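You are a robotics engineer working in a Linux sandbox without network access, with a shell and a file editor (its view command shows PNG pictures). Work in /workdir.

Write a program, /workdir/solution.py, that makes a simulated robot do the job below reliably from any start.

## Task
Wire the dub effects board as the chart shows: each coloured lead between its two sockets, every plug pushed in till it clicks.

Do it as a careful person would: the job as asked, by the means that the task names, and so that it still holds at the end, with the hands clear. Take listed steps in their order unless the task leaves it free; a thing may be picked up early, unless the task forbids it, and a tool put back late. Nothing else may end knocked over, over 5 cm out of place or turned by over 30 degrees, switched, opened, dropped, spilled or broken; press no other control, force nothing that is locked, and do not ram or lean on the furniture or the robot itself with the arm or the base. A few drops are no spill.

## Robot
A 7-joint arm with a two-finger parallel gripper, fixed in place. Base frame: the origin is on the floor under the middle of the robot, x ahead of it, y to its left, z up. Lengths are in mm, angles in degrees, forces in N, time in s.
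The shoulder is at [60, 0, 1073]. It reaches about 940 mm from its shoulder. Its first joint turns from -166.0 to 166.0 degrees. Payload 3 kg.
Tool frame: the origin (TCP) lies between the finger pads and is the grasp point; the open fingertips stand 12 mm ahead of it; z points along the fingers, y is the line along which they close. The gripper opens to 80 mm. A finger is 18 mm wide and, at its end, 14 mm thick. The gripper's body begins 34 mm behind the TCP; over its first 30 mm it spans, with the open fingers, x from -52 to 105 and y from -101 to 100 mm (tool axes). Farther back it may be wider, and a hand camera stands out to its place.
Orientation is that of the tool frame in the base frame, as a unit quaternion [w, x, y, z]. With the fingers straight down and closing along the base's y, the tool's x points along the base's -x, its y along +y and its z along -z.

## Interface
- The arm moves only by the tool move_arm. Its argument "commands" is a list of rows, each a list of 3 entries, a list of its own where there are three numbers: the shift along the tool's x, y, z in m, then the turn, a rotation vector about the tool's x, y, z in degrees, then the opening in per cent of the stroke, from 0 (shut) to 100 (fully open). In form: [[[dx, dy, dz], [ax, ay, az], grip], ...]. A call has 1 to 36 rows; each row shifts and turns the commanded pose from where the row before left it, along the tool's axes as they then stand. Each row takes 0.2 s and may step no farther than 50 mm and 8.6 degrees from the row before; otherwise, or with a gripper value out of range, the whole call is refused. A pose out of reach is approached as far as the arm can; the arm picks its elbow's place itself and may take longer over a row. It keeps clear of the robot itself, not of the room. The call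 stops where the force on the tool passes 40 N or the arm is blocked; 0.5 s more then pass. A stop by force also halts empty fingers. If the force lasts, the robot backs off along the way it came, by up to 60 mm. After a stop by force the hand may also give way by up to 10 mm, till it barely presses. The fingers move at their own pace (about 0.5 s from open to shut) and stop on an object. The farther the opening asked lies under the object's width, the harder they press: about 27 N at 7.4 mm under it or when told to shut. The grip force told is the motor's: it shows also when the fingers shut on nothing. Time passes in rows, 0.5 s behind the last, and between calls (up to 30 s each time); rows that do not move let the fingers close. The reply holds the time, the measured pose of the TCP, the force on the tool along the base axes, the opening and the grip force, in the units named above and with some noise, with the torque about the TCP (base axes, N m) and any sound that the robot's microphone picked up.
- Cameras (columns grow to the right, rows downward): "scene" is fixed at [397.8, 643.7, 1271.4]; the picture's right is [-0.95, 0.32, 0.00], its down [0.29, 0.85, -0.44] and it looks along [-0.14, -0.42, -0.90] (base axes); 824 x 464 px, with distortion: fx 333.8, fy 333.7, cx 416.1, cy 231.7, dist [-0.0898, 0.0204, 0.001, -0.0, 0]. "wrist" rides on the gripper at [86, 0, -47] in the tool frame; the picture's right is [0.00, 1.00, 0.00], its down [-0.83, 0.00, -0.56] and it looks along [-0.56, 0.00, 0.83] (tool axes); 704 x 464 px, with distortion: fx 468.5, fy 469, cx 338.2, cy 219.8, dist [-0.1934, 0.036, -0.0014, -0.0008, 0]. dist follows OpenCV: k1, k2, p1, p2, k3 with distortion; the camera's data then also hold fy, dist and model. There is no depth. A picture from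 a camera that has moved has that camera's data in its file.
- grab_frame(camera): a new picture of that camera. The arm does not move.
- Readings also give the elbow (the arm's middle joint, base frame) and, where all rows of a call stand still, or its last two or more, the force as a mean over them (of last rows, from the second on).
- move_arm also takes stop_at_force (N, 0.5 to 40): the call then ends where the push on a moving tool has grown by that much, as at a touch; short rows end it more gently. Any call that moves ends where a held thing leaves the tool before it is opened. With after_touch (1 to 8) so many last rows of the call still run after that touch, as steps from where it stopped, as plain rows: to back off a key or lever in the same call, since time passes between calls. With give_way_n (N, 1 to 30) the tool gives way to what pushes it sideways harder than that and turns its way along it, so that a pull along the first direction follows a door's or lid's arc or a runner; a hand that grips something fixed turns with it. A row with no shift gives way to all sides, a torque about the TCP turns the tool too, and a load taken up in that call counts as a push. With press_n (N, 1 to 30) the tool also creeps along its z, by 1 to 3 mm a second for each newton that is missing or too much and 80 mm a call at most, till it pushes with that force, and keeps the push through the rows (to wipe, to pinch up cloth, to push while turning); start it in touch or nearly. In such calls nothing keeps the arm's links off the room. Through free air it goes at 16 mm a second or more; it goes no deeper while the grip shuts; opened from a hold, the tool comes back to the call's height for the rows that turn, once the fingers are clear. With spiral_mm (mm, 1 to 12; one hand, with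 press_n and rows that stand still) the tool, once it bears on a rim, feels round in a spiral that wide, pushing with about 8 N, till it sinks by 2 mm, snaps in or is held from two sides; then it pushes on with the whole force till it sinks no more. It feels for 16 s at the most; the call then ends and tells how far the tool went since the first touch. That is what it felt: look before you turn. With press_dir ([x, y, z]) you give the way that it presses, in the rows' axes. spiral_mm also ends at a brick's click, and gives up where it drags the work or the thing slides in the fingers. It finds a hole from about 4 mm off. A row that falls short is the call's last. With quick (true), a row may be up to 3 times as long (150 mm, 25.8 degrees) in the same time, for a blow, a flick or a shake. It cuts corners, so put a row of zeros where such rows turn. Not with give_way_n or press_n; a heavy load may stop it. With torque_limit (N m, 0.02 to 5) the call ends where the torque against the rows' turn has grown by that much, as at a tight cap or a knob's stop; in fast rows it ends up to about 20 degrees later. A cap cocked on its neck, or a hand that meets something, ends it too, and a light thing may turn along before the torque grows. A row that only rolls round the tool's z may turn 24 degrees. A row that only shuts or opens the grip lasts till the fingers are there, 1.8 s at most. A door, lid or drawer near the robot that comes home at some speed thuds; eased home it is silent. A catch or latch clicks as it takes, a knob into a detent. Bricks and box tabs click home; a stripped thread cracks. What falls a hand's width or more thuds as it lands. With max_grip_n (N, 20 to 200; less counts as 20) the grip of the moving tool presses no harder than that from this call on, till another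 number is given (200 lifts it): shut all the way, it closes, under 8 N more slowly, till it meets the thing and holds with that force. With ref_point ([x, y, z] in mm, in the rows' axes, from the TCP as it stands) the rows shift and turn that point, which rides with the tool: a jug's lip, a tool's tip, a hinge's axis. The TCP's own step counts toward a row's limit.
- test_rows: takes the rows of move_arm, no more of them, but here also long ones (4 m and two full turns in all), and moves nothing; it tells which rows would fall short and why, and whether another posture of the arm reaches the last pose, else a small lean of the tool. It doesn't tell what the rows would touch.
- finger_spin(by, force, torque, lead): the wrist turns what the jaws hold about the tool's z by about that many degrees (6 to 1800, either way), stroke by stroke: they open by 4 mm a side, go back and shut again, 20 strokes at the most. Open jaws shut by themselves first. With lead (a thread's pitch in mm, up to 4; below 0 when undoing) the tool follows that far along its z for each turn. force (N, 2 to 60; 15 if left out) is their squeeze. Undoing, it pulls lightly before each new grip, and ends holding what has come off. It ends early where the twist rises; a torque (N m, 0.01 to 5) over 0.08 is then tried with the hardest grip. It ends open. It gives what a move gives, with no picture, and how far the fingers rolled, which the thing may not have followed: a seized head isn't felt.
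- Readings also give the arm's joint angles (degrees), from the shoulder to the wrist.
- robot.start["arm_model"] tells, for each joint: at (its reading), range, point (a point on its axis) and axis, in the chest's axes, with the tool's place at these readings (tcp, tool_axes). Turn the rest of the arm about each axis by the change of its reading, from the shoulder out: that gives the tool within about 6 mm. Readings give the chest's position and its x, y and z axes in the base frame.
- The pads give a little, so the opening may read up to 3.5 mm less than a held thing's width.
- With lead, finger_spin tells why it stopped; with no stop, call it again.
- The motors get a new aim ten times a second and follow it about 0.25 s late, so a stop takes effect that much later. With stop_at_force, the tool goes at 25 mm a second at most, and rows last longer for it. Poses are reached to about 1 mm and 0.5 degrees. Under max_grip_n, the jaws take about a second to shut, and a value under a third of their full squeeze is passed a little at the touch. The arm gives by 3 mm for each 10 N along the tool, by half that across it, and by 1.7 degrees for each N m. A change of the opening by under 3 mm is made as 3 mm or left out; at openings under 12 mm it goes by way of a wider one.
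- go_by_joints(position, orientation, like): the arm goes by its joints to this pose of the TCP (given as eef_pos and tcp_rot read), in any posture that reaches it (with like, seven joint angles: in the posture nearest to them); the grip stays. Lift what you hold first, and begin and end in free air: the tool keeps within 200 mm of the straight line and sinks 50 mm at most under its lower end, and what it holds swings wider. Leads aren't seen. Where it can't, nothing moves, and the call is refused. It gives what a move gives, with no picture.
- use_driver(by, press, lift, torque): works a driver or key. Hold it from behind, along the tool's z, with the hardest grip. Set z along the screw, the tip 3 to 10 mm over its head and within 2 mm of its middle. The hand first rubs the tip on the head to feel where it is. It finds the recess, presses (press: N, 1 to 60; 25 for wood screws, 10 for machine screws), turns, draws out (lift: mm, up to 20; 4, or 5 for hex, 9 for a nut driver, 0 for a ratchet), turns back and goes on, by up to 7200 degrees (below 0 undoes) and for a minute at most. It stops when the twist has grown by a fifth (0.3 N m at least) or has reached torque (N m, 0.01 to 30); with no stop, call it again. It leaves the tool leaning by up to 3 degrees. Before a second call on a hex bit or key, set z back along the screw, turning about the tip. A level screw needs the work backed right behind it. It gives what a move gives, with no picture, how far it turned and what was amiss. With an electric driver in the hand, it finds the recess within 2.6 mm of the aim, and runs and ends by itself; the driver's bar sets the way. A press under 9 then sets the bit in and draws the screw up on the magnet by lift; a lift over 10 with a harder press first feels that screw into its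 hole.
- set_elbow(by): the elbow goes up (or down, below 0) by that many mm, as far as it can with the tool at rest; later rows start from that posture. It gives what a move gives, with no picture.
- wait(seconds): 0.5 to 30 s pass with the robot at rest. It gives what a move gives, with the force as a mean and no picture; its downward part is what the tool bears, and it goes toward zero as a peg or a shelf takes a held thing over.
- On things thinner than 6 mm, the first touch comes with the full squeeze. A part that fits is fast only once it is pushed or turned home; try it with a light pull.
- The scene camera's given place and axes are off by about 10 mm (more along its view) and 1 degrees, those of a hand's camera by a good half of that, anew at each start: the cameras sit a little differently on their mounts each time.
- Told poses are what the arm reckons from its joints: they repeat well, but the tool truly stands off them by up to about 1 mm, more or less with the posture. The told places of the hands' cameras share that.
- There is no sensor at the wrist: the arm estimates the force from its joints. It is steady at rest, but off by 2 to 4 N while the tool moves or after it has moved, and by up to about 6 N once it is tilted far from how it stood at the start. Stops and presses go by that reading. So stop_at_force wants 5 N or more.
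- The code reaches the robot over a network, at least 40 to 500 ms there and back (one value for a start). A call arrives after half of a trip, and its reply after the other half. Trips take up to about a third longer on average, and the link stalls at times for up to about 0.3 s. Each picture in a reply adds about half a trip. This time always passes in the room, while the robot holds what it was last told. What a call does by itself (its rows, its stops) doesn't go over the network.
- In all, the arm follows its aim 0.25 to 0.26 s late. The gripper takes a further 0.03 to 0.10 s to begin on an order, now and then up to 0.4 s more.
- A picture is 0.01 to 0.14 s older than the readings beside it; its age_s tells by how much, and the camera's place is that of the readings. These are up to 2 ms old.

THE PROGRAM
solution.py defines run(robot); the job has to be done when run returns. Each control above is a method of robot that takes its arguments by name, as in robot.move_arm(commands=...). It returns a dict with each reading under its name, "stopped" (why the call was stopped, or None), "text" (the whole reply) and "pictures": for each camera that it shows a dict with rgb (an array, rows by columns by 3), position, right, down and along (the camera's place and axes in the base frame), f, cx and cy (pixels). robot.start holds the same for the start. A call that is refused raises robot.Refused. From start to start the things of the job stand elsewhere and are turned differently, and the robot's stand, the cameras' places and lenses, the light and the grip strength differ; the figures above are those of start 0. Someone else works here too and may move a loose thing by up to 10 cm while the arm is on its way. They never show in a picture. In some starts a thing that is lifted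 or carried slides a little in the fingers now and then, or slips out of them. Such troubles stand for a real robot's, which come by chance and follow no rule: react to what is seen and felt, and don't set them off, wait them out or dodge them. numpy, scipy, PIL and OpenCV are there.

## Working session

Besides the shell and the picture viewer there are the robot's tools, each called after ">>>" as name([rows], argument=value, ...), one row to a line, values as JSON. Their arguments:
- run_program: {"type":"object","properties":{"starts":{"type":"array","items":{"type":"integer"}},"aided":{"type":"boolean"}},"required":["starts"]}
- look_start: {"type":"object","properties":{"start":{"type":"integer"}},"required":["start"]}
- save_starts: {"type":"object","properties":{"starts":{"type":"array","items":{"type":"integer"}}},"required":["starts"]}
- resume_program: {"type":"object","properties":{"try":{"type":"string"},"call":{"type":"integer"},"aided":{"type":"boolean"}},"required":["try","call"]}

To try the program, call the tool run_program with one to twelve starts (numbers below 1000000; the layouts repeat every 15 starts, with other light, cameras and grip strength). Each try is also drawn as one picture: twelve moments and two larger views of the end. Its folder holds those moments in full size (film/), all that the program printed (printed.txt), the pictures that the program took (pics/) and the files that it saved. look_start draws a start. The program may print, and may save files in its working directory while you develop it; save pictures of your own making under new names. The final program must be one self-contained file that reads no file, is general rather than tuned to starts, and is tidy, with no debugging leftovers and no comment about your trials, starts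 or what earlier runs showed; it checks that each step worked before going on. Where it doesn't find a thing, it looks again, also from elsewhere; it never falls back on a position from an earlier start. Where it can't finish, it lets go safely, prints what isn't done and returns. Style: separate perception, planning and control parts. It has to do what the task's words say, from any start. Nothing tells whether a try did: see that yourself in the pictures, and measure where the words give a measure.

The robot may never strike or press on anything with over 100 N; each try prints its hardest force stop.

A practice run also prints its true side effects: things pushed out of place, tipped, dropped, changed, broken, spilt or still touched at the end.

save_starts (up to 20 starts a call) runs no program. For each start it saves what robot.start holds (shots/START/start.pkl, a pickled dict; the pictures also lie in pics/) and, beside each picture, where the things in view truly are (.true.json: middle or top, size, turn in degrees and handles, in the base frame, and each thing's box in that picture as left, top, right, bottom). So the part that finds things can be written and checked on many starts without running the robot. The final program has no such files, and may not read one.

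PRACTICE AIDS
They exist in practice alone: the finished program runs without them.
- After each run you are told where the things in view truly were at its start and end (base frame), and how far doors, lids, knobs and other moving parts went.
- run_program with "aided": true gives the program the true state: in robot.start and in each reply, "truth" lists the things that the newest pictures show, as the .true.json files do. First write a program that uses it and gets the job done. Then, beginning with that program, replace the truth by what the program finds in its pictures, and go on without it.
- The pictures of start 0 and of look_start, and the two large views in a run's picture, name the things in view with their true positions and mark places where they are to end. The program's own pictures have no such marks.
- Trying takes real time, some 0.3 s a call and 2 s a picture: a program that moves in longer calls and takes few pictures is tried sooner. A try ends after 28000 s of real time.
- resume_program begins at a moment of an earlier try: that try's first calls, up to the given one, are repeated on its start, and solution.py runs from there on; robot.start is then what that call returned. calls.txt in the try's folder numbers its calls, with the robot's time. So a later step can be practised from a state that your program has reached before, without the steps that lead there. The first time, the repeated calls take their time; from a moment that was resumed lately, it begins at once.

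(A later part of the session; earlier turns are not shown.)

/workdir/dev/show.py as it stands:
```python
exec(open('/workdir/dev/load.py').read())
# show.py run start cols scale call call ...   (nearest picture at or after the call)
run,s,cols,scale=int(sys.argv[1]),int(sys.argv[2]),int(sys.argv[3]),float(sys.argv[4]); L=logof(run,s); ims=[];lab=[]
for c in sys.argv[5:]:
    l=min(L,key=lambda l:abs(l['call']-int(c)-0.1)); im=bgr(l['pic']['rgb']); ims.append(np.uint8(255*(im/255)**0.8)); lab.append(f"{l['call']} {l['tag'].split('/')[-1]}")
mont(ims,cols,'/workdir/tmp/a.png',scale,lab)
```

```bash
cd /workdir && cp -r src tmp/src_031 && ls runs/031_start400 | head -20 && cut -c1-170 runs/031_start410/notes.txt | grep -n -i -A60 "yellow" | sed -n 1,130p
```

```text
calls.txt
film
film.png
log.pkl
moves.txt
notes.txt
pics
printed.txt
solution.py
2:[21] find_leads red(-220,-77,-32) yellow(361,-44,-32) green(-458,56,-32) white(-351,-94,-32) blue(250,-82,-32)
3-[27] look_round red (-220,-77,-32) ['(-260,-77,-32)h-100d0s1.00', '(-221,-84,-32)h-100d1s1.00'] T:
4-[29] plug_again (-260,-76,-32)h-100d0s1.00 T:
5-[31] plug_again (-260,-77,-32)h-101d1s0.95 T:
6-[36] pick open28 slide0 shove0 cost0.0 yaw-101 dz1.6 t56 at(-257,-64,13) F(0,2,-3) gap13.8 q(56,24,13,138,-17,19,50)
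7-[39] held_plug sw89 reach51.6 grip(0.0,5.7) tip[51.6  0.   6.3] sc1.18 n2 
8-[44] swing_upright t75 at(-204,-35,60) F(2,1,-3) gap13.9 q(37,23,32,130,-43,47,-33)
9-[47] held_plug sw5 reach54.1 grip(-6.4,6.2) tip[-1.9 -0.  60.2] sc1.34 n2 
10-[51] lay_out t94 at(-118,-1,140) F(-2,1,-1) gap13.9 q(24,8,30,136,-7,37,-75)
11-[55] held_plug sw5 reach54.0 grip(-6.6,6.3) tip[-1.7  0.2 60.1] sc1.39 n2 
12-[60] feed_pin SAMPLER OUT yaw0 t107 at(-111,0,50) F(1,0,0) gap13.9 q(25,22,26,136,-10,24,-77)
13-[66]    ! move_arm  snap t112 at(-110,0,30) F(-1,2,9) gap13.9 q(26,25,24,136,-12,21,-76)
14-[69] push_home SAMPLER OUT True t114 at(-110,0,30) F(2,3,4) gap13.9 q(26,25,24,136,-12,21,-76)
15-[73] height_in_socket SAMPLER OUT -0.5
16-[79] look_round red (-290,0,345) ['(-314,72,-32)h132d0s0.95'] T:
17-[81] plug_again (-314,72,-32)h132d-0s1.00 T:
18-[83] plug_again (-314,72,-33)h132d1s0.94 T:
19-[88] pick open28 slide0 shove0 cost0.0 yaw132 dz1.2 t156 at(-305,63,13) F(1,2,-1) gap13.6 q(58,39,13,109,-15,33,-187)
20-[91] held_plug sw89 reach51.7 grip(-0.0,5.8) tip[51.6  0.3  6.9] sc1.32 n2 
21-[96] swing_upright t177 at(-204,-34,60) F(2,1,-3) gap13.9 q(98,22,-29,132,-12,38,-54)
22-[99] held_plug sw5 reach54.5 grip(-6.4,6.2) tip[-1.9  0.1 60.5] sc1.41 n2 
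23-[104] held_plug sw5 reach54.4 grip(-6.6,6.2) tip[-2.3  0.1 60.4] sc1.16 n2 
24-[109]    ! move_arm stopped in row 6: the force on the tool changed by as much as was aske  t198 at(-59,1,59) F(-2,1,-2) gap13.9 q(76,20,-26,136,29,28,-110)
25-[111] feed_pin FILTER IN yaw0 t200 at(-60,0,51) F(0,1,-1) gap13.9 q(75,21,-25,136,30,28,-111)
26-[119]    ! move_arm  snap t208 at(-59,0,30) F(-1,-1,16) gap13.9 q(71,24,-21,135,32,25,-113)
27-[122] push_home FILTER IN True t211 at(-59,0,30) F(4,4,3) gap13.9 q(71,24,-21,135,32,24,-113)
28-[126] height_in_socket FILTER IN 0.0
29-[126] wire red ======== t221 at(-59,-3,210) F(0,2,-2) gap23.8 q(75,-2,-28,135,5,46,-92)
30-[131] look_round blue (250,-82,-32) ['(249,-88,-34)h-101d1s0.99', '(210,-81,-32)h-100d-2s0.98'] T:
31-[133] plug_again (249,-88,-34)h-101d1s1.00 T:
32-[135] plug_again (249,-88,-34)h-101d-1s0.95 T:
33-[140] pick open28 slide0 shove0 cost0.7 yaw-101 dz1.2 t246 at(252,-76,13) F(0,2,0) gap13.8 q(24,27,-12,133,15,22,-34)
34-[143] held_plug sw93 reach51.9 grip(0.1,7.2) tip[51.9  0.4  4.7] sc1.17 n2 
35-[148] swing_upright t266 at(205,-35,61) F(0,0,-2) gap14.1 q(37,26,-24,123,37,50,32)
36-[151] held_plug sw6 reach53.9 grip(-7.3,6.4) tip[-2.  -0.2 60.1] sc1.29 n2 
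37-[155] lay_out t285 at(119,0,140) F(1,1,-1) gap14.1 q(52,11,-24,132,8,38,67)
38-[159] held_plug sw6 reach53.8 grip(-7.2,6.5) tip[-1.5 -0.  60. ] sc1.40 n2 
39-[164]    ! move_arm stopped in row 7: the force on the tool changed by as much as was aske  t297 at(111,0,56) F(1,-1,0) gap14.1 q(52,22,-21,134,4,24,73)
40-[166] feed_pin ECHO IN yaw-180 t299 at(112,0,49) F(1,1,-1) gap14.1 q(52,23,-21,134,5,23,73)
41-[173]    ! move_arm  snap t304 at(113,0,27) F(-1,0,15) gap14.1 q(50,26,-19,133,7,20,72)
42-[176] push_home ECHO IN True t307 at(113,0,27) F(5,3,3) gap14.1 q(50,26,-19,134,7,20,72)
43-[180] height_in_socket ECHO IN 0.5
44-[185] look_round blue (290,0,345) ['(302,44,-29)h-13d11s1.00'] T:
45-[187] plug_again (301,44,-29)h-11d11s0.93 T:
46-[189] plug_again (303,44,-28)h-11d13s0.98 T:
47-[194] pick open28 slide0 shove0 cost1.2 yaw-11 dz0.3 t339 at(291,46,17) F(2,1,-1) gap13.8 q(14,39,0,106,1,34,-110)
48-[197] held_plug sw75 reach50.2 grip(0.8,2.7) tip[49.3 -0.2 15.5] sc1.19 n2 
49-[202] swing_upright t360 at(204,-35,55) F(0,1,-1) gap14.1 q(49,30,-36,122,45,54,26)
50-[205] held_plug sw7 reach48.8 grip(-4.0,6.2) tip[ 2.3  0.2 54.6] sc1.47 n2 
51-[210] held_plug sw8 reach49.1 grip(-4.0,6.3) tip[ 2.9  0.3 54.8] sc1.28 n2 
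52-[215] feed_pin SEND yaw-180 t382 at(50,80,44) F(0,2,2) gap14.1 q(74,36,-36,119,22,32,70)
53-[221]    ! move_arm  snap t387 at(51,81,25) F(-1,-2,12) gap14.1 q(73,39,-34,118,24,30,70)
54-[224] push_home SEND True t389 at(51,80,25) F(4,3,5) gap14.1 q(72,38,-33,119,24,29,70)
55-[228] height_in_socket SEND 1.0
56-[228] wire blue ======== t400 at(49,77,210) F(1,0,-2) gap24.0 q(86,17,-50,118,6,50,79)
57-[233] look_round white (-351,-94,-32) ['(-351,-101,-32)h-91d1s0.97', '(-391,-98,-32)h-91d3s0.97'] T:
58-[235] plug_again (-350,-100,-32)h-91d1s0.98 T:
59-[237] plug_again (-351,-100,-32)h-91d1s0.88 T:
60-[242] pick open28 slide0 shove0 cost0.0 yaw-91 dz0.3 t424 at(-350,-87,13) F(0,1,-1) gap13.6 q(67,28,13,132,-16,22,50)
61-[245] held_plug sw93 reach52.0 grip(0.0,5.7) tip[51.9  0.3  2.8] sc1.19 n2 
62-[250] swing_upright t444 at(-204,-34,60) F(0,1,0) gap14.1 q(40,23,28,130,-42,46,-34)
--
110:[435] look_round yellow (361,-44,-32) ['(399,-32,-31)h-63d0s0.98', '(364,-50,-32)h-63d-0s0.94'] T:
111-[437] plug_again (400,-33,-31)h-63d0s1.00 T:
112-[439] plug_again (400,-33,-32)h-63d-3s0.95 T:
113-[444] pick open28 slide0 shove0 cost0.0 yaw-63 dz1.3 t790 at(394,-21,13) F(2,1,1) gap13.8 q(-7,41,10,104,-12,35,-61)
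114-[447] held_plug sw93 reach51.0 grip(0.0,6.4) tip[51.   0.1  3.9] sc1.22 n2 
115-[452] swing_upright t811 at(205,-35,60) F(0,1,-2) gap14.1 q(21,24,-7,124,28,46,37)
116-[455] held_plug sw8 reach52.0 grip(-6.9,6.6) tip[ 0.2  0.2 58.2] sc1.45 n2 
117-[460] lay_out t838 at(-110,81,140) F(0,1,-2) gap14.1 q(51,18,1,120,-1,42,-82)
118-[464] held_plug sw8 reach52.1 grip(-6.8,6.7) tip[ 0.5  0.5 58.2] sc1.33 n2 
119-[469] feed_pin CH 1 yaw0 t852 at(-105,81,47) F(-1,0,3) gap14.1 q(44,29,7,120,10,31,-94)
120-[479]    ! move_arm  snap t862 at(-105,80,28) F(-1,-1,18) gap14.1 q(44,32,6,119,10,29,-95)
121-[482] push_home CH 1 True t865 at(-105,80,27) F(4,4,7) gap14.1 q(44,32,6,120,10,28,-95)
122-[486] height_in_socket CH 1 None
123:[490] look_round yellow (-290,24,345) ['(-272,-10,-33)h-117d9s1.00'] T:
124-[492] plug_again (-272,-11,-33)h-116d9s1.00 T:
125-[494] plug_again (-272,-10,-32)h-116d6s0.95 T:
126-[499] pick open28 slide0 shove0 cost0.0 yaw-116 dz1.2 t898 at(-266,1,13) F(0,2,-1) gap13.6 q(65,30,4,126,-4,24,53)
127-[502] held_plug sw82 reach51.4 grip(0.3,3.7) tip[51.2  0.3 10.8] sc1.27 n2 
128-[507] swing_upright t918 at(-204,-35,58) F(-1,1,0) gap14.1 q(45,22,23,130,-40,45,-36)
129-[510] held_plug sw5 reach51.2 grip(-4.6,6.1) tip[ 0.   0.3 57.1] sc1.40 n2 
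130-[515] held_plug sw6 reach51.2 grip(-4.7,6.2) tip[ 0.6  0.4 57.1] sc1.45 n2 
131-[520]    ! move_arm stopped in row 6: the force on the tool changed by as much as was aske  t940 at(-20,1,55) F(-2,2,1) gap14.1 q(22,20,19,137,0,25,-94)
132-[522] feed_pin FILTER OUT yaw0 t941 at(-21,1,49) F(-1,2,1) gap14.1 q(23,20,18,137,-1,24,-94)
133-[536] push_home FILTER OUT False t961 at(-20,0,28) F(3,4,6) gap14.1 q(20,24,21,137,-7,21,-90)
134-[539] grip_standing t965 at(-26,0,33) F(0,-1,2) gap14.1 q(27,23,14,136,-14,23,-81)
135-[548] push_home FILTER OUT False t980 at(-26,0,28) F(4,4,5) gap14.1 q(25,24,17,136,-19,22,-77)
136-[556] pull_out t988 at(-27,0,102) F(-1,0,-1) gap14.1 q(20,13,23,137,-10,32,-84)
137-[561] held_plug sw0 reach49.2 grip(-1.2,5.7) tip[-0.8  0.3 55. ] sc1.42 n2 
138-[566] feed_pin FILTER OUT yaw-30 t1004 at(-25,0,44) F(-1,1,0) gap14.1 q(26,21,16,137,-12,24,-53)
139-[580] push_home FILTER OUT False t1024 at(-26,-1,24) F(4,3,8) gap14.1 q(24,24,17,136,-18,21,-48)
140-[583] grip_standing t1027 at(-26,0,31) F(0,1,0) gap14.1 q(24,23,18,136,-18,22,-49)
141-[592] push_home FILTER OUT False t1042 at(-26,0,26) F(4,4,6) gap14.1 q(22,24,19,136,-22,22,-46)
142-[601] pull_out t1051 at(-27,0,103) F(0,3,-2) gap14.1 q(16,13,27,137,-11,32,-53)
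143-[606] held_plug sw1 reach47.1 grip(-1.2,5.7) tip[-0.6  0.3 52.8] sc1.42 n2 
144-[611]    ! move_arm stopped in row 7: the force on the tool changed by as much as was aske  t1068 at(-25,1,50) F(0,2,-1) gap14.1 q(14,22,27,136,-20,27,-107)
145-[613] feed_pin FILTER OUT yaw30 t1069 at(-26,1,43) F(-1,1,-1) gap14.1 q(15,23,26,135,-21,26,-106)
146-[627] push_home FILTER OUT False t1089 at(-27,-1,24) F(4,6,5) gap14.1 q(14,26,26,136,-29,21,-102)
147-[630] grip_standing t1092 at(-25,0,32) F(-1,2,0) gap14.1 q(13,25,27,136,-27,24,-102)
148-[639] push_home FILTER OUT False t1108 at(-25,0,27) F(3,4,5) gap14.1 q(12,26,27,136,-31,23,-99)
149-[648] pull_out t1116 at(-25,1,104) F(-1,3,-1) gap14.1 q(4,15,39,137,-17,32,-109)
150-[648] SETBACK insert the plug didn't go in t1116 at(-25,1,104) F(-1,3,-1) gap14.1 q(4,15,39,137,-17,32,-109)
151-[651]    ! move_arm stopped in row 12: the force on the tool changed by as much as was ask  t1128 at(-315,9,14) F(1,2,1) gap14.1 q(52,35,20,119,-24,30,71)
152-[653] put_down t1130 at(-313,9,73) F(0,1,-2) gap45.0 q(50,28,24,121,-19,35,68)
153-[663] inspect 9 {} [] 
154-[663] recover t1150 at(-56,-57,220) F(0,1,1) gap80.0 q(-10,-27,61,148,23,42,38)
155:[668] look_round yellow (-315,10,-28) ['(-265,-4,-30)h-174d-1s0.99'] T:
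156-[670] plug_again (-266,-3,-30)h-174d-1s1.00 T:
157-[672] plug_again (-263,-2,-32)h-174d-3s0.93 T:
158-[677] pick open28 slide0 shove0 cost0.0 yaw-174 dz1.5 t1175 at(-249,0,13) F(1,2,-2) gap13.8 q(74,29,-6,127,7,24,101)
159-[680] held_plug sw104 reach49.7 grip(-0.6,3.2) tip[47.6  1.1 -8.7] sc1.25 n2 
160-[685] swing_upright t1198 at(-202,-34,56) F(2,1,-2) gap14.1 q(36,24,32,130,-45,47,-32)
161-[688] held_plug sw12 reach46.3 grip(-5.6,6.9) tip[ 4.   0.4 52.2] sc1.40 n2 
162-[693] held_plug sw13 reach46.2 grip(-5.8,7.0) tip[ 4.3  0.2 52.1] sc1.42 n2 
163-[698] feed_pin FILTER OUT yaw-30 t1221 at(-19,-4,42) F(0,1,1) gap13.9 q(13,22,27,141,8,14,-75)
164-[711] push_home FILTER OUT False t1240 at(-20,-3,22) F(3,3,8) gap13.9 q(12,26,27,140,2,11,-70)
165-[714] grip_standing t1243 at(-24,-1,32) F(2,-5,1) gap14.1 q(30,22,11,137,-11,22,-54)
166-[723] push_home FILTER OUT False t1260 at(-24,-1,26) F(4,3,8) gap14.1 q(27,24,14,136,-15,21,-50)
167-[732] pull_out t1268 at(-25,1,104) F(-1,2,-2) gap14.1 q(24,12,19,137,-8,32,-56)
168-[737] held_plug sw3 reach47.2 grip(-3.3,5.9) tip[-1.   0.2 53. ] sc1.30 n2 
169-[742] feed_pin FILTER OUT yaw0 t1285 at(-22,0,43) F(0,2,0) gap14.1 q(24,21,17,137,-8,24,-88)
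170-[755] push_home FILTER OUT False t1304 at(-23,0,23) F(4,6,5) gap14.1 q(23,24,18,136,-12,20,-85)
171-[758] grip_standing t1308 at(-26,0,30) F(-2,2,0) gap14.1 q(26,23,16,136,-15,22,-81)
172-[767] push_home FILTER OUT False t1323 at(-25,0,25) F(4,3,8) gap14.1 q(23,24,18,136,-20,21,-78)
173-[776] pull_out t1332 at(-25,1,103) F(1,2,-2) gap14.1 q(18,13,25,137,-10,32,-85)
174-[781] held_plug sw0 reach47.6 grip(-1.9,5.7) tip[-1.6  0.4 53.3] sc1.34 n2 
175-[786] feed_pin FILTER OUT yaw-60 t1349 at(-25,-1,42) F(-1,4,2) gap14.1 q(24,21,17,137,-14,23,-22)
176-[800] push_home FILTER OUT False t1368 at(-26,0,23) F(5,5,7) gap14.1 q(25,24,16,136,-17,20,-19)
177-[803] grip_standing t1372 at(-26,0,30) F(1,1,1) gap14.1 q(25,23,16,136,-17,22,-19)
```

```bash
cd /workdir && cat dev/trace.py | head -100; grep -n -i "stop" runs/031_start400/calls.txt | head
```

```text
# ======== development tracing
import pickle, traceback, time as _time
np.set_printoptions(precision=1, suppress=True, linewidth=200)
class Rec:
    def __init__(s,robot): s.r=robot; s.start=robot.start; s.Refused=robot.Refused; s.log=[]; s.state={k:v for k,v in robot.start.items() if k!='pictures'}; s.n=0; s.truth=robot.start.get('truth')
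    def __getattr__(s,name):
        def call(**kw):
            if s.state['time']>_CAP: raise _Cap()
            r=getattr(s.r,name)(**kw); s.n+=1
            if 'eef_pos' in r: s.state={k:v for k,v in r.items() if k not in('pictures','truth','text')}
            if name=='grab_frame':
                s.truth=r.get('truth'); p=dict(r['pictures'][kw['camera']]); p['rgb']=cv2.imencode('.png',p['rgb'])[1]
                s.log.append(dict(tag='/'.join(_stack),colour=_G.get('colour'),call=s.n,cam=kw['camera'],pic=p,truth=r.get('truth'),state=s.state))
            elif r.get('stopped') or r.get('heard'): _note('   !',name,(r.get('stopped') or '')[:70],r.get('heard') or '',_where())
            if name!='grab_frame': print(f"[{s.n}] {'/'.join(_stack[-2:])} {name} {len(kw.get('commands',[]))} {_where(1)} {r.get('heard') or ''} {(r.get('stopped') or '')[:40]}",file=_G['c'],flush=True)
            return r
        return call
class _Cap(BaseException): pass
_CAP=2400
_stack=[]; _G={}
def _note(*a): print(f"[{_G['r'].n}]",*a,file=_G['f'],flush=True)
def _i(x): return '('+','.join(str(int(round(float(k)))) for k in x)+')'
def _where(fine=0):
    j=_G['job']; st=_G['r'].state; b=j.board
    if fine and b: return f"t{st['time']:.0f} aim{b.local(j.arm.aim.at)} at{b.local(st['eef_pos'])} F{np.array(st['contact_force'])@b.axes} gap{st['finger_gap']} q{_i(st['joint angles'])}"
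    return f"t{st['time']:.0f} at{_i(b.local(st['eef_pos']) if b else st['eef_pos'])} F{_i(st['contact_force'])} gap{st['finger_gap']} q{_i(st['joint angles'])}"
def _pl(p):
    b=_G['job'].board
    return 'None' if p is None else f"{_i(b.local(p.at(39)))}h{wrap(heading(p.axis)-b.yaw):.0f}d{np.degrees(np.arcsin(-p.axis[2])):.0f}s{p.score:.2f}"
def _tr(c):
    b=_G['job'].board
    return 'T:'+' '.join(f"{_i(b.local(t['centre']))}t{t['tilt']:.0f}" for t in _G['r'].truth or [] if t['name']==f'{c} plug')
def _th():
    P=_G['job'].arm.pose; ts=[t for t in _G['r'].truth or [] if t['name']==f"{_G['colour']} plug"]
    if not ts: return ''
    t=min(ts,key=lambda t:np.linalg.norm(np.array(t['centre'])-P.at)); x=level(P.yaw); a=x*sind(t['tilt'])-UP*cosd(t['tilt'])
    return 'T:'+_h(Plug(np.array(t['centre'])+39*a,a).seen_from(P))
def _h(h): g=h.at(h.reach); return f"sw{h.swing:.0f} reach{h.reach:.1f} grip({g[0]:.1f},{g[2]:.1f}) tip{h.tip}"
def _wrap(owner,name,show=None):
    f=owner[name] if isinstance(owner,dict) else getattr(owner,name)
    def g(*a,**k):
        _stack.append(name)
        if name=='wire': _G['colour']=a[1]
        try: r=f(*a,**k)
        except Setback as e:
            if not getattr(e,'told',0): e.told=1; _note('SETBACK','/'.join(_stack[1:]),e,_where())
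            raise
        finally: _stack.pop()
        if show:
            try: s=show(r,*a,**k)
            except Exception as e: s='trace error '+repr(e)
            if s is not None: _note(name,s)
        return r
    if isinstance(owner,dict): owner[name]=g
    else: setattr(owner,name,g)
_w=lambda r,*a,**k:_where()
_wrap(Job,'find_board',lambda r,j:f"{[float(x) for x in j.board.at]} {j.board.yaw} {[float(x) for x in j.arm.mount]}")
_wrap(Job,'find_wiring'); _wrap(Job,'find_leads',lambda r,j:' '.join(c+_i(j.board.local(j.last_seen[c])) if c in j.last_seen else c+'?' for c in COLOURS))
_wrap(Job,'wire',lambda r,j,c:f'{c} ======== '+_where())
_wrap(Job,'look_round',lambda r,j,c,p,t:f"{c} {_i(j.board.local(p))} {[_pl(x) for x in r]} {_tr(c)}")
_wrap(Job,'inspect',lambda r,j:f"{len(j.home)} {j.loose} {r} "+' '.join(f"{_i(j.board.local(t['centre']))}" for t in _G['r'].truth or [] if t['name'].endswith('plug')))
_wrap(Job,'recover',_w); _wrap(Job,'insert'); _wrap(Job,'pick_up'); _wrap(Job,'stand_upright'); _wrap(Job,'grip_in',_w); _wrap(Job,'pull_out',_w); _wrap(Job,'make_sure',_w)
_wrap(globals(),'plug_again',lambda r,v,c,p:f"{_pl(r)} {_tr(c)}")
_wrap(globals(),'held_plug',lambda r,v,c,e,s:f"{_h(r)} sc{r.score:.2f} n{len(v)} {_th()}")
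_wrap(globals(),'height_in_socket',lambda r,v,b,s,c:f"{s} {r}" if (r is None and s in _G['job'].home) or (r is not None and abs(r)>2) or len(v)==1 else None)
_wrap(Hand,'pick',lambda r,h,g:f"open{g.opening:.0f} slide{(g.entry.at-g.pose.at)@g.pose.axes[:,0]:.0f} shove{np.linalg.norm(g.shove):.0f} cost{g.cost:.1f} yaw{wrap(g.pose.yaw-h.board.yaw):.0f} dz{r.at[2]-g.pose.at[2]:.1f} "+_where())
_wrap(Hand,'feed_pin',lambda r,h,s,held,yaw:f"{s} yaw{wrap(yaw-h.board.yaw):.0f} "+_where())
_wrap(Hand,'push_home',lambda r,h,s,**k:f"{s} {r} "+_where())
for _n in('swing_upright','lay_out','put_down','grip_standing'): _wrap(Hand,_n,_w)
for _n in('measure_grip','hover','release','withdraw'): _wrap(Hand,_n)
_run=run; _init=Job.__init__
def _init2(s,robot): _G['job']=s; _init(s,robot)
Job.__init__=_init2
def run(robot):
    _G['r']=Rec(robot); _G['f']=open('notes.txt','w'); _G['c']=open('moves.txt','w')
    try: _run(_G['r'])
    except _Cap: print('CAPPED')
    except Exception: _note(traceback.format_exc()); print(traceback.format_exc()[-400:])
    finally: _note('END',_where(),f'cpu{_time.process_time():.0f}'); pickle.dump(_G['r'].log,open('log.pkl','wb'))
```

```bash
cd /workdir && cut -c1-170 runs/031_start410/notes.txt | sed -n '178,230p'; python3 - <<'P'
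import pickle
L=pickle.load(open('runs/031_start410/log.pkl','rb'))
print([(l['call'],l['tag'].split('/')[-1]) for l in L if l['call']>505])
P
sed -n '/^\[522\]/,/^\[548\]/p' runs/031_start410/moves.txt | cut -c1-150 | head -30
```

```text
[813] push_home FILTER OUT False t1389 at(-26,0,24) F(4,4,6) gap14.1 q(22,24,19,136,-20,22,-17)
[822] pull_out t1397 at(-26,0,103) F(0,2,-1) gap14.1 q(17,13,26,137,-10,32,-24)
[822] SETBACK insert the plug didn't go in t1397 at(-26,0,103) F(0,2,-1) gap14.1 q(17,13,26,137,-10,32,-24)
[825]    ! move_arm stopped in row 12: the force on the tool changed by as much as was ask  t1408 at(-290,109,11) F(1,0,0) gap14.1 q(63,43,5,100,-5,37,109)
[827] put_down t1410 at(-290,110,71) F(-1,1,0) gap45.0 q(63,37,5,102,-4,42,108)
[834] inspect 9 {} [] 
[834] recover t1427 at(-56,-57,219) F(0,0,-1) gap80.0 q(21,-16,29,149,-1,39,55)
[839] look_round yellow (-290,110,-28) ['(-206,74,-30)h100d8s1.00'] T:
[841] plug_again (-206,75,-30)h99d7s1.00 T:
[843] plug_again (-209,72,-31)h108d8s0.97 T:
[849] pick open31 slide-0 shove24 cost15.8 yaw75 dz4.2 t1455 at(-227,71,17) F(0,1,-2) gap12.8 q(53,36,10,114,-12,31,-139)
[852] held_plug sw88 reach39.8 grip(-0.2,12.2) tip[39.6  0.3 13.5] sc1.19 n2 
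[852] SETBACK stand_upright the plug sits badly in the fingers t1456 at(-227,72,42) F(0,1,-2) gap12.8 q(52,33,11,115,-11,33,-139)
[855]    ! move_arm stopped in row 20: the force on the tool changed by as much as was ask  t1467 at(-315,11,-18) F(0,2,-1) gap12.8 q(62,38,10,117,-15,26,-126)
[857] put_down t1469 at(-315,10,41) F(1,2,-2) gap44.8 q(60,30,13,120,-13,31,-127)
[858] recover t1476 at(-314,10,210) F(1,2,0) gap44.8 q(54,12,20,118,-5,51,-133)
[862] look_round yellow (-315,10,-28) ['(-211,37,-29)h118d-17s0.78'] T:
[866] grip_standing t1496 at(-112,80,30) F(0,2,5) gap14.6 q(56,31,-4,119,4,29,-40)
[866] grip_in t1496 at(-112,80,30) F(0,2,5) gap14.6 q(56,31,-4,119,4,29,-40)
[872]    ! move_arm  pop t1503 at(-110,78,52) F(1,2,-1) gap13.9 q(56,28,-4,120,4,31,-40)
[874] pull_out t1506 at(-110,78,105) F(0,0,0) gap13.9 q(56,22,-4,120,3,38,-39)
[878] lay_out t1528 at(-112,78,139) F(-1,1,-2) gap13.9 q(53,18,-1,120,0,42,-82)
[882] held_plug sw1 reach53.0 grip(-0.8,5.7) tip[-0.1  0.2 58.7] sc1.31 n2 
[887]    ! move_arm stopped in row 6: the force on the tool changed by as much as was aske  t1541 at(-111,80,60) F(1,2,0) gap13.9 q(53,28,-1,120,2,32,-85)
[892]    ! move_arm stopped in row 6: the force on the tool changed by as much as was aske  t1546 at(-113,82,61) F(1,2,0) gap13.9 q(53,28,-1,119,2,34,-84)
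[897]    ! move_arm stopped in row 6: the force on the tool changed by as much as was aske  t1551 at(-113,78,61) F(2,0,0) gap13.9 q(53,27,-1,120,2,33,-84)
[902] feed_pin CH 1 yaw0 t1557 at(-108,80,49) F(0,-1,6) gap13.9 q(52,29,0,120,2,31,-85)
[908]    ! move_arm  snap t1562 at(-108,80,32) F(0,-2,14) gap13.9 q(52,31,0,120,2,29,-85)
[911] push_home CH 1 True t1564 at(-108,80,31) F(2,4,6) gap13.9 q(52,31,0,120,2,29,-85)
[915] height_in_socket CH 1 -0.5
[919] look_round yellow (-290,-16,345) ['(-213,58,-28)h102d13s0.94'] T:
[921] plug_again (-213,59,-28)h103d13s1.00 T:
[923] plug_again (-213,59,-28)h102d13s1.00 T:
[928] pick open34 slide0 shove0 cost8.7 yaw86 dz1.1 t1599 at(-210,47,24) F(1,1,-2) gap13.8 q(57,31,5,121,-5,28,-155)
[931] held_plug sw72 reach52.7 grip(-0.9,8.6) tip[49.3  1.3 24.5] sc1.25 n2 
[936] swing_upright t1617 at(-204,-34,64) F(3,1,-2) gap13.8 q(96,21,-27,132,-14,38,-53)
[939] held_plug sw2 reach58.3 grip(-8.1,6.0) tip[-5.5  1.4 64.2] sc1.46 n2 
[944] held_plug sw2 reach58.5 grip(-8.1,6.0) tip[-5.9  1.2 64.4] sc1.45 n2 
[949] feed_pin FILTER OUT yaw60 t1638 at(-23,8,54) F(0,1,3) gap13.8 q(69,22,-24,134,20,30,-166)
[962] push_home FILTER OUT False t1657 at(-21,8,34) F(2,1,8) gap13.9 q(65,24,-20,133,21,27,-167)
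[965] grip_standing t1661 at(-25,0,30) F(1,2,0) gap14.1 q(66,24,-20,136,21,23,-166)
[974] push_home FILTER OUT False t1676 at(-25,2,24) F(5,2,6) gap14.1 q(62,24,-16,136,17,20,-164)
[984] pull_out t1686 at(-24,5,106) F(0,3,-2) gap14.1 q(64,12,-20,137,8,32,-157)
[989] held_plug sw-1 reach45.7 grip(-3.2,5.6) tip[-4.3  0.4 51.3] sc1.39 n2 
[994] feed_pin FILTER OUT yaw30 t1701 at(-24,2,41) F(1,1,2) gap14.1 q(66,22,-20,136,16,23,-132)
[1009] push_home FILTER OUT False t1722 at(-23,1,22) F(5,5,6) gap14.1 q(60,24,-14,137,14,18,-131)
[1012] grip_standing t1726 at(-26,0,31) F(1,1,-2) gap14.1 q(59,23,-13,136,14,22,-132)
[1014]    ! move_arm  snap t1727 at(-26,0,27) F(-2,-2,9) gap14.1 q(59,23,-13,136,14,22,-132)
[1017] push_home FILTER OUT True t1729 at(-26,0,27) F(4,3,2) gap14.1 q(58,23,-13,136,14,21,-132)
[1019]    ! move_arm stopped in row 11: the force on the tool changed by as much as was ask  t1734 at(-26,-2,59) F(0,0,-3) gap24.2 q(60,18,-15,138,10,25,-129)
[1021] height_in_socket FILTER OUT 0.5
[1021] wire yellow ======== t1740 at(-26,-2,210) F(1,2,0) gap24.0 q(60,-2,-16,135,-1,46,-121)
[1027] inspect 10 {} [] 
[(508, 'measure_grip'), (510, 'measure_grip'), (513, 'measure_grip'), (515, 'measure_grip'), (559, 'measure_grip'), (561, 'measure_grip'), (604, 'measure_grip'), (606, 'measure_grip'), (657, 'inspect'), (660, 'inspect'), (663, 'inspect'), (666, 'look_round'), (668, 'look_round'), (670, 'pick_up'), (672, 'pick_up'), (678, 'measure_grip'), (680, 'measure_grip'), (686, 'measure_grip'), (688, 'measure_grip'), (691, 'measure_grip'), (693, 'measure_grip'), (735, 'measure_grip'), (737, 'measure_grip'), (779, 'measure_grip'), (781, 'measure_grip'), (830, 'inspect'), (832, 'inspect'), (834, 'inspect'), (837, 'look_round'), (839, 'look_round'), (841, 'pick_up'), (843, 'pick_up'),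 (850, 'measure_grip'), (852, 'measure_grip'), (860, 'look_round'), (862, 'look_round'), (880, 'measure_grip'), (882, 'measure_grip'), (914, 'release'), (917, 'look_round'), (919, 'look_round'), (921, 'pick_up'), (923, 'pick_up'), (929, 'measure_grip'), (931, 'measure_grip'), (937, 'measure_grip'), (939, 'measure_grip'), (942, 'measure_grip'), (944, 'measure_grip'), (987, 'measure_grip'), (989, 'measure_grip'), (1020, 'release'), (1023, 'inspect'), (1025, 'inspect'), (1027, 'inspect')]
[522] insert/feed_pin move_arm 1 t941 aim[-20.5   0.8  52.1] at[-21.    0.9  49. ] F[-2.   0.7  1. ] gap14.1 q(23,20,18,137,-1,24,-94)  
[523] insert/push_home move_arm 1 t942 aim[-20.6   0.6  49.1] at[-21.    0.8  47.1] F[ 0.6 -0.5  5.1] gap14.1 q(23,21,18,136,-2,24,-93)  
[524] insert/push_home move_arm 1 t943 aim[-21.1   0.8  45.1] at[-21.    0.8  43.1] F[-1.3 -0.1  4.4] gap14.1 q(23,21,18,136,-2,24,-94)  
[525] insert/push_home move_arm 1 t944 aim[-21.    0.7  41.1] at[-21.2   0.7  40.4] F[ 0.1 -2.1  9. ] gap14.1 q(23,22,18,136,-2,23,-94)  
[526] insert/push_home move_arm 1 t944 aim[-21.3   0.6  37.1] at[-21.    0.5  39.6] F[-0.9 -2.6 14.8] gap14.1 q(23,22,18,136,-2,23,-94)  
[527] insert/push_home move_arm 1 t945 aim[-21.2   0.1  33.1] at[-21.    0.6  38.4] F[-1.1 -4.3 19.5] gap14.1 q(23,22,18,136,-2,23,-94)  
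[528] insert/push_home move_arm 1 t946 aim[-21.5  -0.6  30.6] at[-21.    0.3  38.2] F[-0.9 -0.8 17.8] gap14.1 q(23,22,18,137,-2,22,-94)  
[529] insert/push_home move_arm 12 t949 aim[-21.7  -1.6  30. ] at[-20.7  -0.1  33.7] F[3.3 1.5 6.2] gap14.1 q(23,23,18,136,-3,22,-92)  
[530] insert/push_home move_arm 1 t950 aim[-21.7  -1.6  30. ] at[-20.5   0.2  31.5] F[ 1.2 -0.6 13.1] gap14.1 q(23,23,18,136,-3,22,-92)  
[531] insert/push_home move_arm 1 t950 aim[-20.9  -1.3  26. ] at[-20.5   0.1  31.1] F[-0.5 -2.1 20.2] gap14.1 q(23,23,18,136,-3,22,-93)  
[532] insert/push_home move_arm 12 t954 aim[-20.6  -1.4  22. ] at[-20.2  -0.   29.9] F[ 0.2 -2.8 18.1] gap14.1 q(22,24,18,136,-5,22,-91)  
[533] insert/push_home move_arm 1 t954 aim[-20.6  -1.4  22. ] at[-20.   -0.2  29.8] F[ 0.  -3.  25.6] gap14.1 q(22,24,19,136,-4,22,-92)  
[534] insert/push_home move_arm 22 t959 aim[-20.6  -2.1  18.9] at[-19.9  -0.   27.4] F[-1.6 -0.5 17.3] gap14.1 q(20,24,20,136,-7,21,-90)  
[535] insert/push_home move_arm 1 t960 aim[-20.6  -2.1  18.9] at[-20.    0.   27.4] F[-1.1 -2.1 27.1] gap14.1 q(19,24,21,136,-7,21,-90)  
[536] insert/push_home move_arm 1 t961 aim[-21.   -2.2  14.9] at[-20.3  -0.2  27.7] F[-0.2  5.   6. ] gap14.1 q(20,24,21,137,-7,21,-90)  
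[537] insert/grip_standing move_arm 1 t963 aim[-21.2  -2.8  23.9] at[-20.3  -0.4  28.9] F[-3.4  2.3  1.1] gap23.8 q(19,24,21,137,-7,21,-90)  
[538] insert/grip_standing move_arm 2 t964 aim[-21.2  -2.8  23.9] at[-25.8  -0.2  32. ] F[0.2 1.8 0.3] gap24.0 q(27,23,15,136,-14,23,-82)  
[539] insert/grip_standing move_arm 1 t965 aim[-26.   -0.   31.6] at[-26.2  -0.4  32.5] F[ 0.6 -0.3  2.2] gap14.1 q(27,23,14,136,-14,23,-81)  
[540] insert/push_home move_arm 1 t965 aim[-26.   -0.   31.6] at[-26.2  -0.2  32.4] F[-0.7 -2.  11.1] gap14.1 q(27,23,14,136,-14,23,-81)  
[541] insert/push_home move_arm 1 t966 aim[-25.9  -0.1  27.6] at[-26.2  -0.1  32.1] F[ 0.9 -4.  19.7] gap14.1 q(27,23,14,136,-14,22,-81)  
[542] insert/push_home move_arm 12 t969 aim[-26.   -0.6  23.6] at[-26.1   0.   31. ] F[ 1.5 -3.  16.1] gap14.1 q(27,23,14,136,-16,22,-80)  
[543] insert/push_home move_arm 1 t970 aim[-26.   -0.6  23.6] at[-26.1   0.   31. ] F[ 0.  -3.4 23.3] gap14.1 q(27,23,14,136,-16,22,-80)  
[544] insert/push_home move_arm 12 t973 aim[-25.7  -1.3  20.6] at[-26.1   0.2  29.8] F[-0.6 -1.3 19.5] gap14.1 q(26,23,15,136,-17,22,-79)  
[545] insert/push_home move_arm 1 t974 aim[-25.7  -1.3  20.6] at[-26.2   0.3  29.7] F[ 1.  -1.6 24.3] gap14.1 q(26,23,15,136,-17,22,-79)  
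[546] insert/push_home move_arm 22 t979 aim[-25.8  -1.6  18. ] at[-26.    0.1  27.3] F[-0.9 -1.5 20.5] gap14.1 q(25,24,16,136,-19,22,-77)  
[547] insert/push_home move_arm 1 t980 aim[-25.8  -1.6  18. ] at[-26.2   0.2  27.3] F[ 0.9 -2.1 27.2] gap14.1 q(25,24,16,136,-19,22,-77)  
[548] insert/push_home move_arm 1 t980 aim[-26.   -2.   14.8] at[-26.3  -0.2  27.6] F[-0.1  5.4  5.4] gap14.1 q(25,24,17,136,-19,22,-77)  
```

```bash
cd /workdir && python3 dev/show.py 031 410 3 0.9 513 559 604 657 660 663
```

```text
(no output)
```

View /workdir/tmp/a.png

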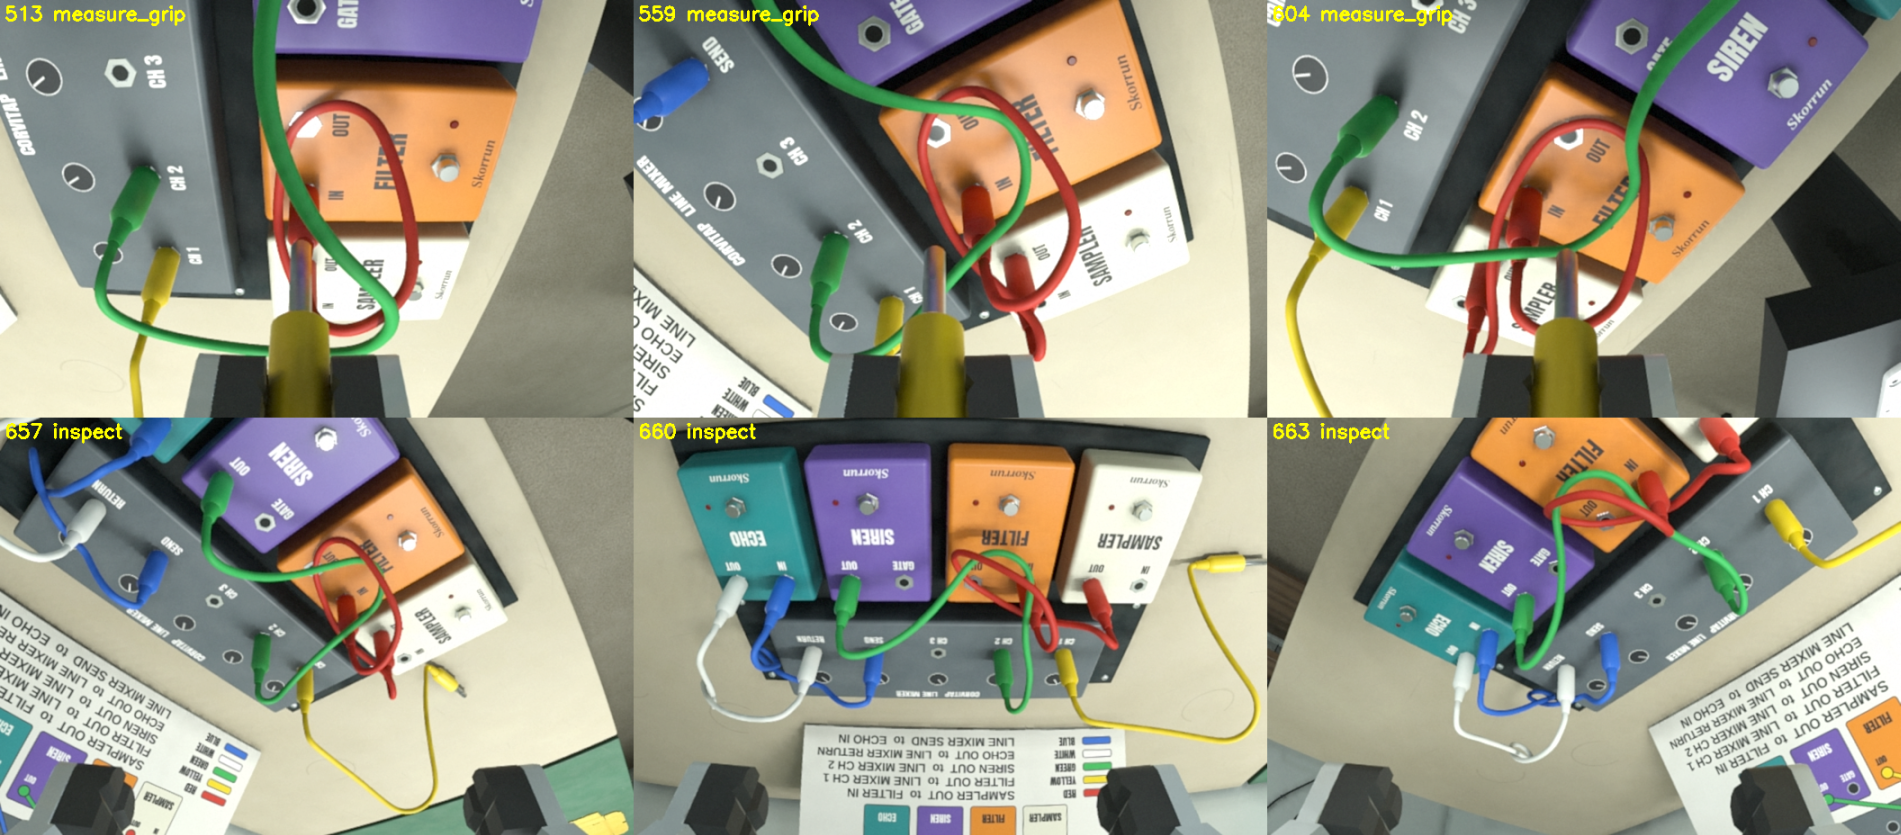

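```bash
cd /workdir && for r in 021 027 028 030 031; do grep -H "push_home .* False" runs/${r}_start*/notes.txt | sed 's/runs\///; s/\/notes.txt//' | cut -c1-100; done
```

```text
021_start103:[543] push_home FILTER OUT False t986 at(-19,-1,30) F(4,4,5) gap14.0 q(13,27,31,136,-26
021_start104:[472] push_home SIREN OUT False t926 at(72,-1,31) F(5,4,7) gap13.9 q(52,33,-23,120,31,3
021_start104:[484] push_home SIREN OUT False t949 at(68,-1,29) F(7,3,6) gap13.9 q(54,33,-23,122,25,2
021_start110:[784] push_home SAMPLER OUT False t1282 at(-118,-1,30) F(3,4,2) gap14.0 q(90,27,-31,134
027_start112:[480] push_home CH 1 False t817 at(-106,80,30) F(5,8,8) gap13.9 q(43,39,13,107,-5,33,-7
027_start115:[636] push_home FILTER OUT False t1198 at(-17,-1,34) F(4,4,9) gap13.9 q(29,36,23,115,-1
027_start115:[648] push_home FILTER OUT False t1219 at(-24,-1,29) F(4,4,8) gap13.9 q(32,36,20,114,-2
028_start206:[498] push_home SIREN OUT False t960 at(70,0,25) F(5,3,8) gap14.2 q(71,27,-30,133,44,29
028_start206:[510] push_home SIREN OUT False t981 at(68,0,26) F(5,4,4) gap14.2 q(74,27,-31,135,34,24
028_start206:[543] push_home SIREN OUT False t1028 at(68,-1,22) F(5,5,5) gap14.2 q(73,28,-30,135,38,
028_start206:[555] push_home SIREN OUT False t1049 at(66,0,25) F(6,3,6) gap14.2 q(72,27,-29,135,32,2
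028_start209:[576] push_home FILTER OUT False t1271 at(-21,0,26) F(5,3,8) gap14.1 q(27,29,10,125,3,2
028_start209:[589] push_home FILTER OUT False t1296 at(-25,0,25) F(2,3,8) gap14.1 q(32,28,6,126,-6,2
030_start303:[325] push_home RETURN False t571 at(107,79,29) F(4,5,7) gap14.0 q(52,35,-20,117,15,30,
030_start306:[461] push_home SIREN OUT False t868 at(71,0,31) F(5,4,4) gap14.0 q(60,21,-25,142,34,23
030_start306:[473] push_home SIREN OUT False t888 at(67,0,28) F(4,3,7) gap14.0 q(58,21,-22,143,25,18
030_start306:[505] push_home SIREN OUT False t933 at(67,-1,25) F(6,3,3) gap14.0 q(54,20,-18,144,28,1
030_start306:[518] push_home SIREN OUT False t953 at(67,-1,27) F(5,3,6) gap14.0 q(52,20,-16,144,18,1
030_start309:[545] push_home FILTER OUT False t1039 at(-17,-1,33) F(4,3,5) gap13.9 q(27,19,24,145,-1
030_start309:[557] push_home FILTER OUT False t1060 at(-24,0,29) F(2,6,5) gap14.0 q(30,20,22,144,-24
030_start309:[590] push_home FILTER OUT False t1107 at(-23,-2,23) F(5,7,4) gap14.0 q(27,21,24,144,-2
030_start309:[602] push_home FILTER OUT False t1128 at(-26,0,25) F(2,3,4) gap14.0 q(24,22,27,143,-31
030_start309:[639] push_home FILTER OUT False t1180 at(-26,-1,23) F(2,6,5) gap14.0 q(21,23,29,143,-3
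030_start309:[651] push_home FILTER OUT False t1200 at(-25,0,26) F(1,3,4) gap14.0 q(18,23,32,143,-38
030_start312:[488] push_home CH 1 False t865 at(-106,81,28) F(2,2,9) gap13.9 q(50,45,5,94,7,40,-88)
030_start312:[500] push_home CH 1 False t885 at(-109,80,28) F(3,5,11) gap13.9 q(55,46,0,93,-1,41,-80
030_start314:[528] push_home FILTER OUT False t1074 at(-18,-1,34) F(5,4,8) gap13.9 q(46,28,-8,126,18
030_start314:[541] push_home FILTER OUT False t1096 at(-23,-1,29) F(7,6,6) gap13.9 q(48,28,-9,126,9,
031_start400:[460] push_home CH 2 False t932 at(-48,80,28) F(5,6,7) gap13.6 q(38,46,17,95,-4,39,-82)
031_start400:[473] push_home CH 2 False t956 at(-54,80,30) F(5,6,10) gap13.6 q(44,46,12,93,-13,42,-7
031_start400:[508] push_home CH 2 False t1010 at(-54,80,28) F(4,7,9) gap13.6 q(47,46,9,92,-8,42,-46)
031_start400:[521] push_home CH 2 False t1033 at(-54,80,29) F(5,6,10) gap13.6 q(46,46,10,93,-10,42,-
031_start400:[557] push_home CH 2 False t1090 at(-54,80,27) F(3,4,9) gap13.6 q(37,48,21,92,-22,43,-9
031_start400:[571] push_home CH 2 False t1114 at(-55,80,29) F(5,3,11) gap13.6 q(36,48,22,92,-24,44,-
031_start401:[221] push_home SEND False t452 at(50,79,32) F(4,4,7) gap13.9 q(72,35,-29,120,27,31,69)
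031_start401:[233] push_home SEND False t474 at(55,79,33) F(5,4,10) gap13.9 q(67,34,-25,119,26,31,68
031_start401:[263] push_home SEND False t522 at(54,79,32) F(5,3,10) gap13.9 q(61,32,-19,121,19,29,44
031_start401:[275] push_home SEND False t545 at(55,79,33) F(5,4,7) gap13.9 q(57,32,-16,120,16,29,45)
031_start401:[306] push_home SEND False t595 at(55,79,32) F(4,3,10) gap13.9 q(61,32,-18,120,17,29,75
031_start401:[318] push_home SEND False t617 at(55,80,32) F(4,4,8) gap13.9 q(57,32,-15,120,16,30,75)
031_start401:[725] push_home FILTER OUT False t1452 at(-21,0,25) F(4,5,7) gap14.1 q(26,24,20,136,-2,
031_start401:[737] push_home FILTER OUT False t1475 at(-25,0,28) F(4,4,7) gap14.1 q(33,23,15,136,-16
031_start404:[519] push_home CH 1 False t1000 at(-105,80,27) F(4,5,7) gap13.9 q(51,37,-6,108,23,36,-
031_start404:[531] push_home CH 1 False t1021 at(-108,80,28) F(4,4,9) gap13.9 q(57,38,-10,108,11,34,
031_start410:[536] push_home FILTER OUT False t961 at(-20,0,28) F(3,4,6) gap14.1 q(20,24,21,137,-7,2
031_start410:[548] push_home FILTER OUT False t980 at(-26,0,28) F(4,4,5) gap14.1 q(25,24,17,136,-19,
031_start410:[580] push_home FILTER OUT False t1024 at(-26,-1,24) F(4,3,8) gap14.1 q(24,24,17,136,-1
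031_start410:[592] push_home FILTER OUT False t1042 at(-26,0,26) F(4,4,6) gap14.1 q(22,24,19,136,-22
031_start410:[627] push_home FILTER OUT False t1089 at(-27,-1,24) F(4,6,5) gap14.1 q(14,26,26,136,-2
031_start410:[639] push_home FILTER OUT False t1108 at(-25,0,27) F(3,4,5) gap14.1 q(12,26,27,136,-31
031_start410:[711] push_home FILTER OUT False t1240 at(-20,-3,22) F(3,3,8) gap13.9 q(12,26,27,140,2,
031_start410:[723] push_home FILTER OUT False t1260 at(-24,-1,26) F(4,3,8) gap14.1 q(27,24,14,136,-1
031_start410:[755] push_home FILTER OUT False t1304 at(-23,0,23) F(4,6,5) gap14.1 q(23,24,18,136,-12
031_start410:[767] push_home FILTER OUT False t1323 at(-25,0,25) F(4,3,8) gap14.1 q(23,24,18,136,-20
031_start410:[800] push_home FILTER OUT False t1368 at(-26,0,23) F(5,5,7) gap14.1 q(25,24,16,136,-17
031_start410:[813] push_home FILTER OUT False t1389 at(-26,0,24) F(4,4,6) gap14.1 q(22,24,19,136,-20
031_start410:[962] push_home FILTER OUT False t1657 at(-21,8,34) F(2,1,8) gap13.9 q(65,24,-20,133,21
031_start410:[974] push_home FILTER OUT False t1676 at(-25,2,24) F(5,2,6) gap14.1 q(62,24,-16,136,17
031_start410:[1009] push_home FILTER OUT False t1722 at(-23,1,22) F(5,5,6) gap14.1 q(60,24,-14,137,1
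```

```bash
cd /workdir && python3 - <<'P'
import pickle
for r,s,a,b in (('031',400,425,620),('031',401,190,345),('031',401,700,780),('031',404,490,560),('030',306,435,560),('030',309,515,700)):
    L=pickle.load(open(f'runs/{r}_start{s}/log.pkl','rb'))
    print(r,s,[(l['call'],l['tag'].split('/')[-1][:4]) for l in L if a<l['call']<b])
P
cat dev/show.py
```

```text
031 400 [(431, 'meas'), (433, 'meas'), (439, 'meas'), (441, 'meas'), (485, 'meas'), (487, 'meas'), (533, 'meas'), (535, 'meas'), (590, 'insp'), (592, 'insp'), (594, 'insp'), (596, 'look'), (598, 'look'), (601, 'pick'), (603, 'pick'), (609, 'meas'), (611, 'meas'), (617, 'meas'), (619, 'meas')]
031 401 [(196, 'meas'), (198, 'meas'), (201, 'meas'), (203, 'meas'), (243, 'meas'), (245, 'meas'), (285, 'meas'), (287, 'meas'), (333, 'insp'), (335, 'insp'), (337, 'insp'), (340, 'look'), (342, 'look'), (344, 'pick')]
031 401 [(702, 'meas'), (705, 'meas'), (707, 'meas'), (748, 'meas'), (750, 'meas'), (767, 'rele'), (770, 'insp'), (772, 'insp'), (775, 'insp')]
031 404 [(492, 'meas'), (499, 'meas'), (501, 'meas'), (543, 'meas'), (545, 'meas')]
030 306 [(437, 'meas'), (440, 'meas'), (442, 'meas'), (484, 'meas'), (486, 'meas'), (529, 'meas'), (531, 'meas'), (550, 'rele'), (553, 'look'), (556, 'look'), (558, 'pick')]
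030 309 [(516, 'meas'), (518, 'meas'), (568, 'meas'), (570, 'meas'), (614, 'meas'), (616, 'meas'), (669, 'insp'), (671, 'insp'), (673, 'insp'), (675, 'look'), (678, 'look'), (680, 'pick'), (682, 'pick'), (688, 'meas'), (690, 'meas'), (696, 'meas'), (698, 'meas')]
exec(open('/workdir/dev/load.py').read())
# show.py run start cols scale call call ...   (nearest picture at or after the call)
run,s,cols,scale=int(sys.argv[1]),int(sys.argv[2]),int(sys.argv[3]),float(sys.argv[4]); L=logof(run,s); ims=[];lab=[]
for c in sys.argv[5:]:
    l=min(L,key=lambda l:abs(l['call']-int(c)-0.1)); im=bgr(l['pic']['rgb']); ims.append(np.uint8(255*(im/255)**0.8)); lab.append(f"{l['call']} {l['tag'].split('/')[-1]}")
mont(ims,cols,'/workdir/tmp/a.png',scale,lab)
```

```bash
cd /workdir && python3 dev/show.py 031 400 3 0.8 439 485 533 590 592 594 && cp tmp/a.png tmp/b1.png && python3 dev/show.py 031 401 3 0.8 201 243 285 333 335 337 && cp tmp/a.png tmp/b2.png && python3 -c "
import cv2,numpy as np
cv2.imwrite('tmp/a.png',np.vstack([cv2.imread('tmp/b1.png'),cv2.imread('tmp/b2.png')]))"
```

```text
(no output)
```

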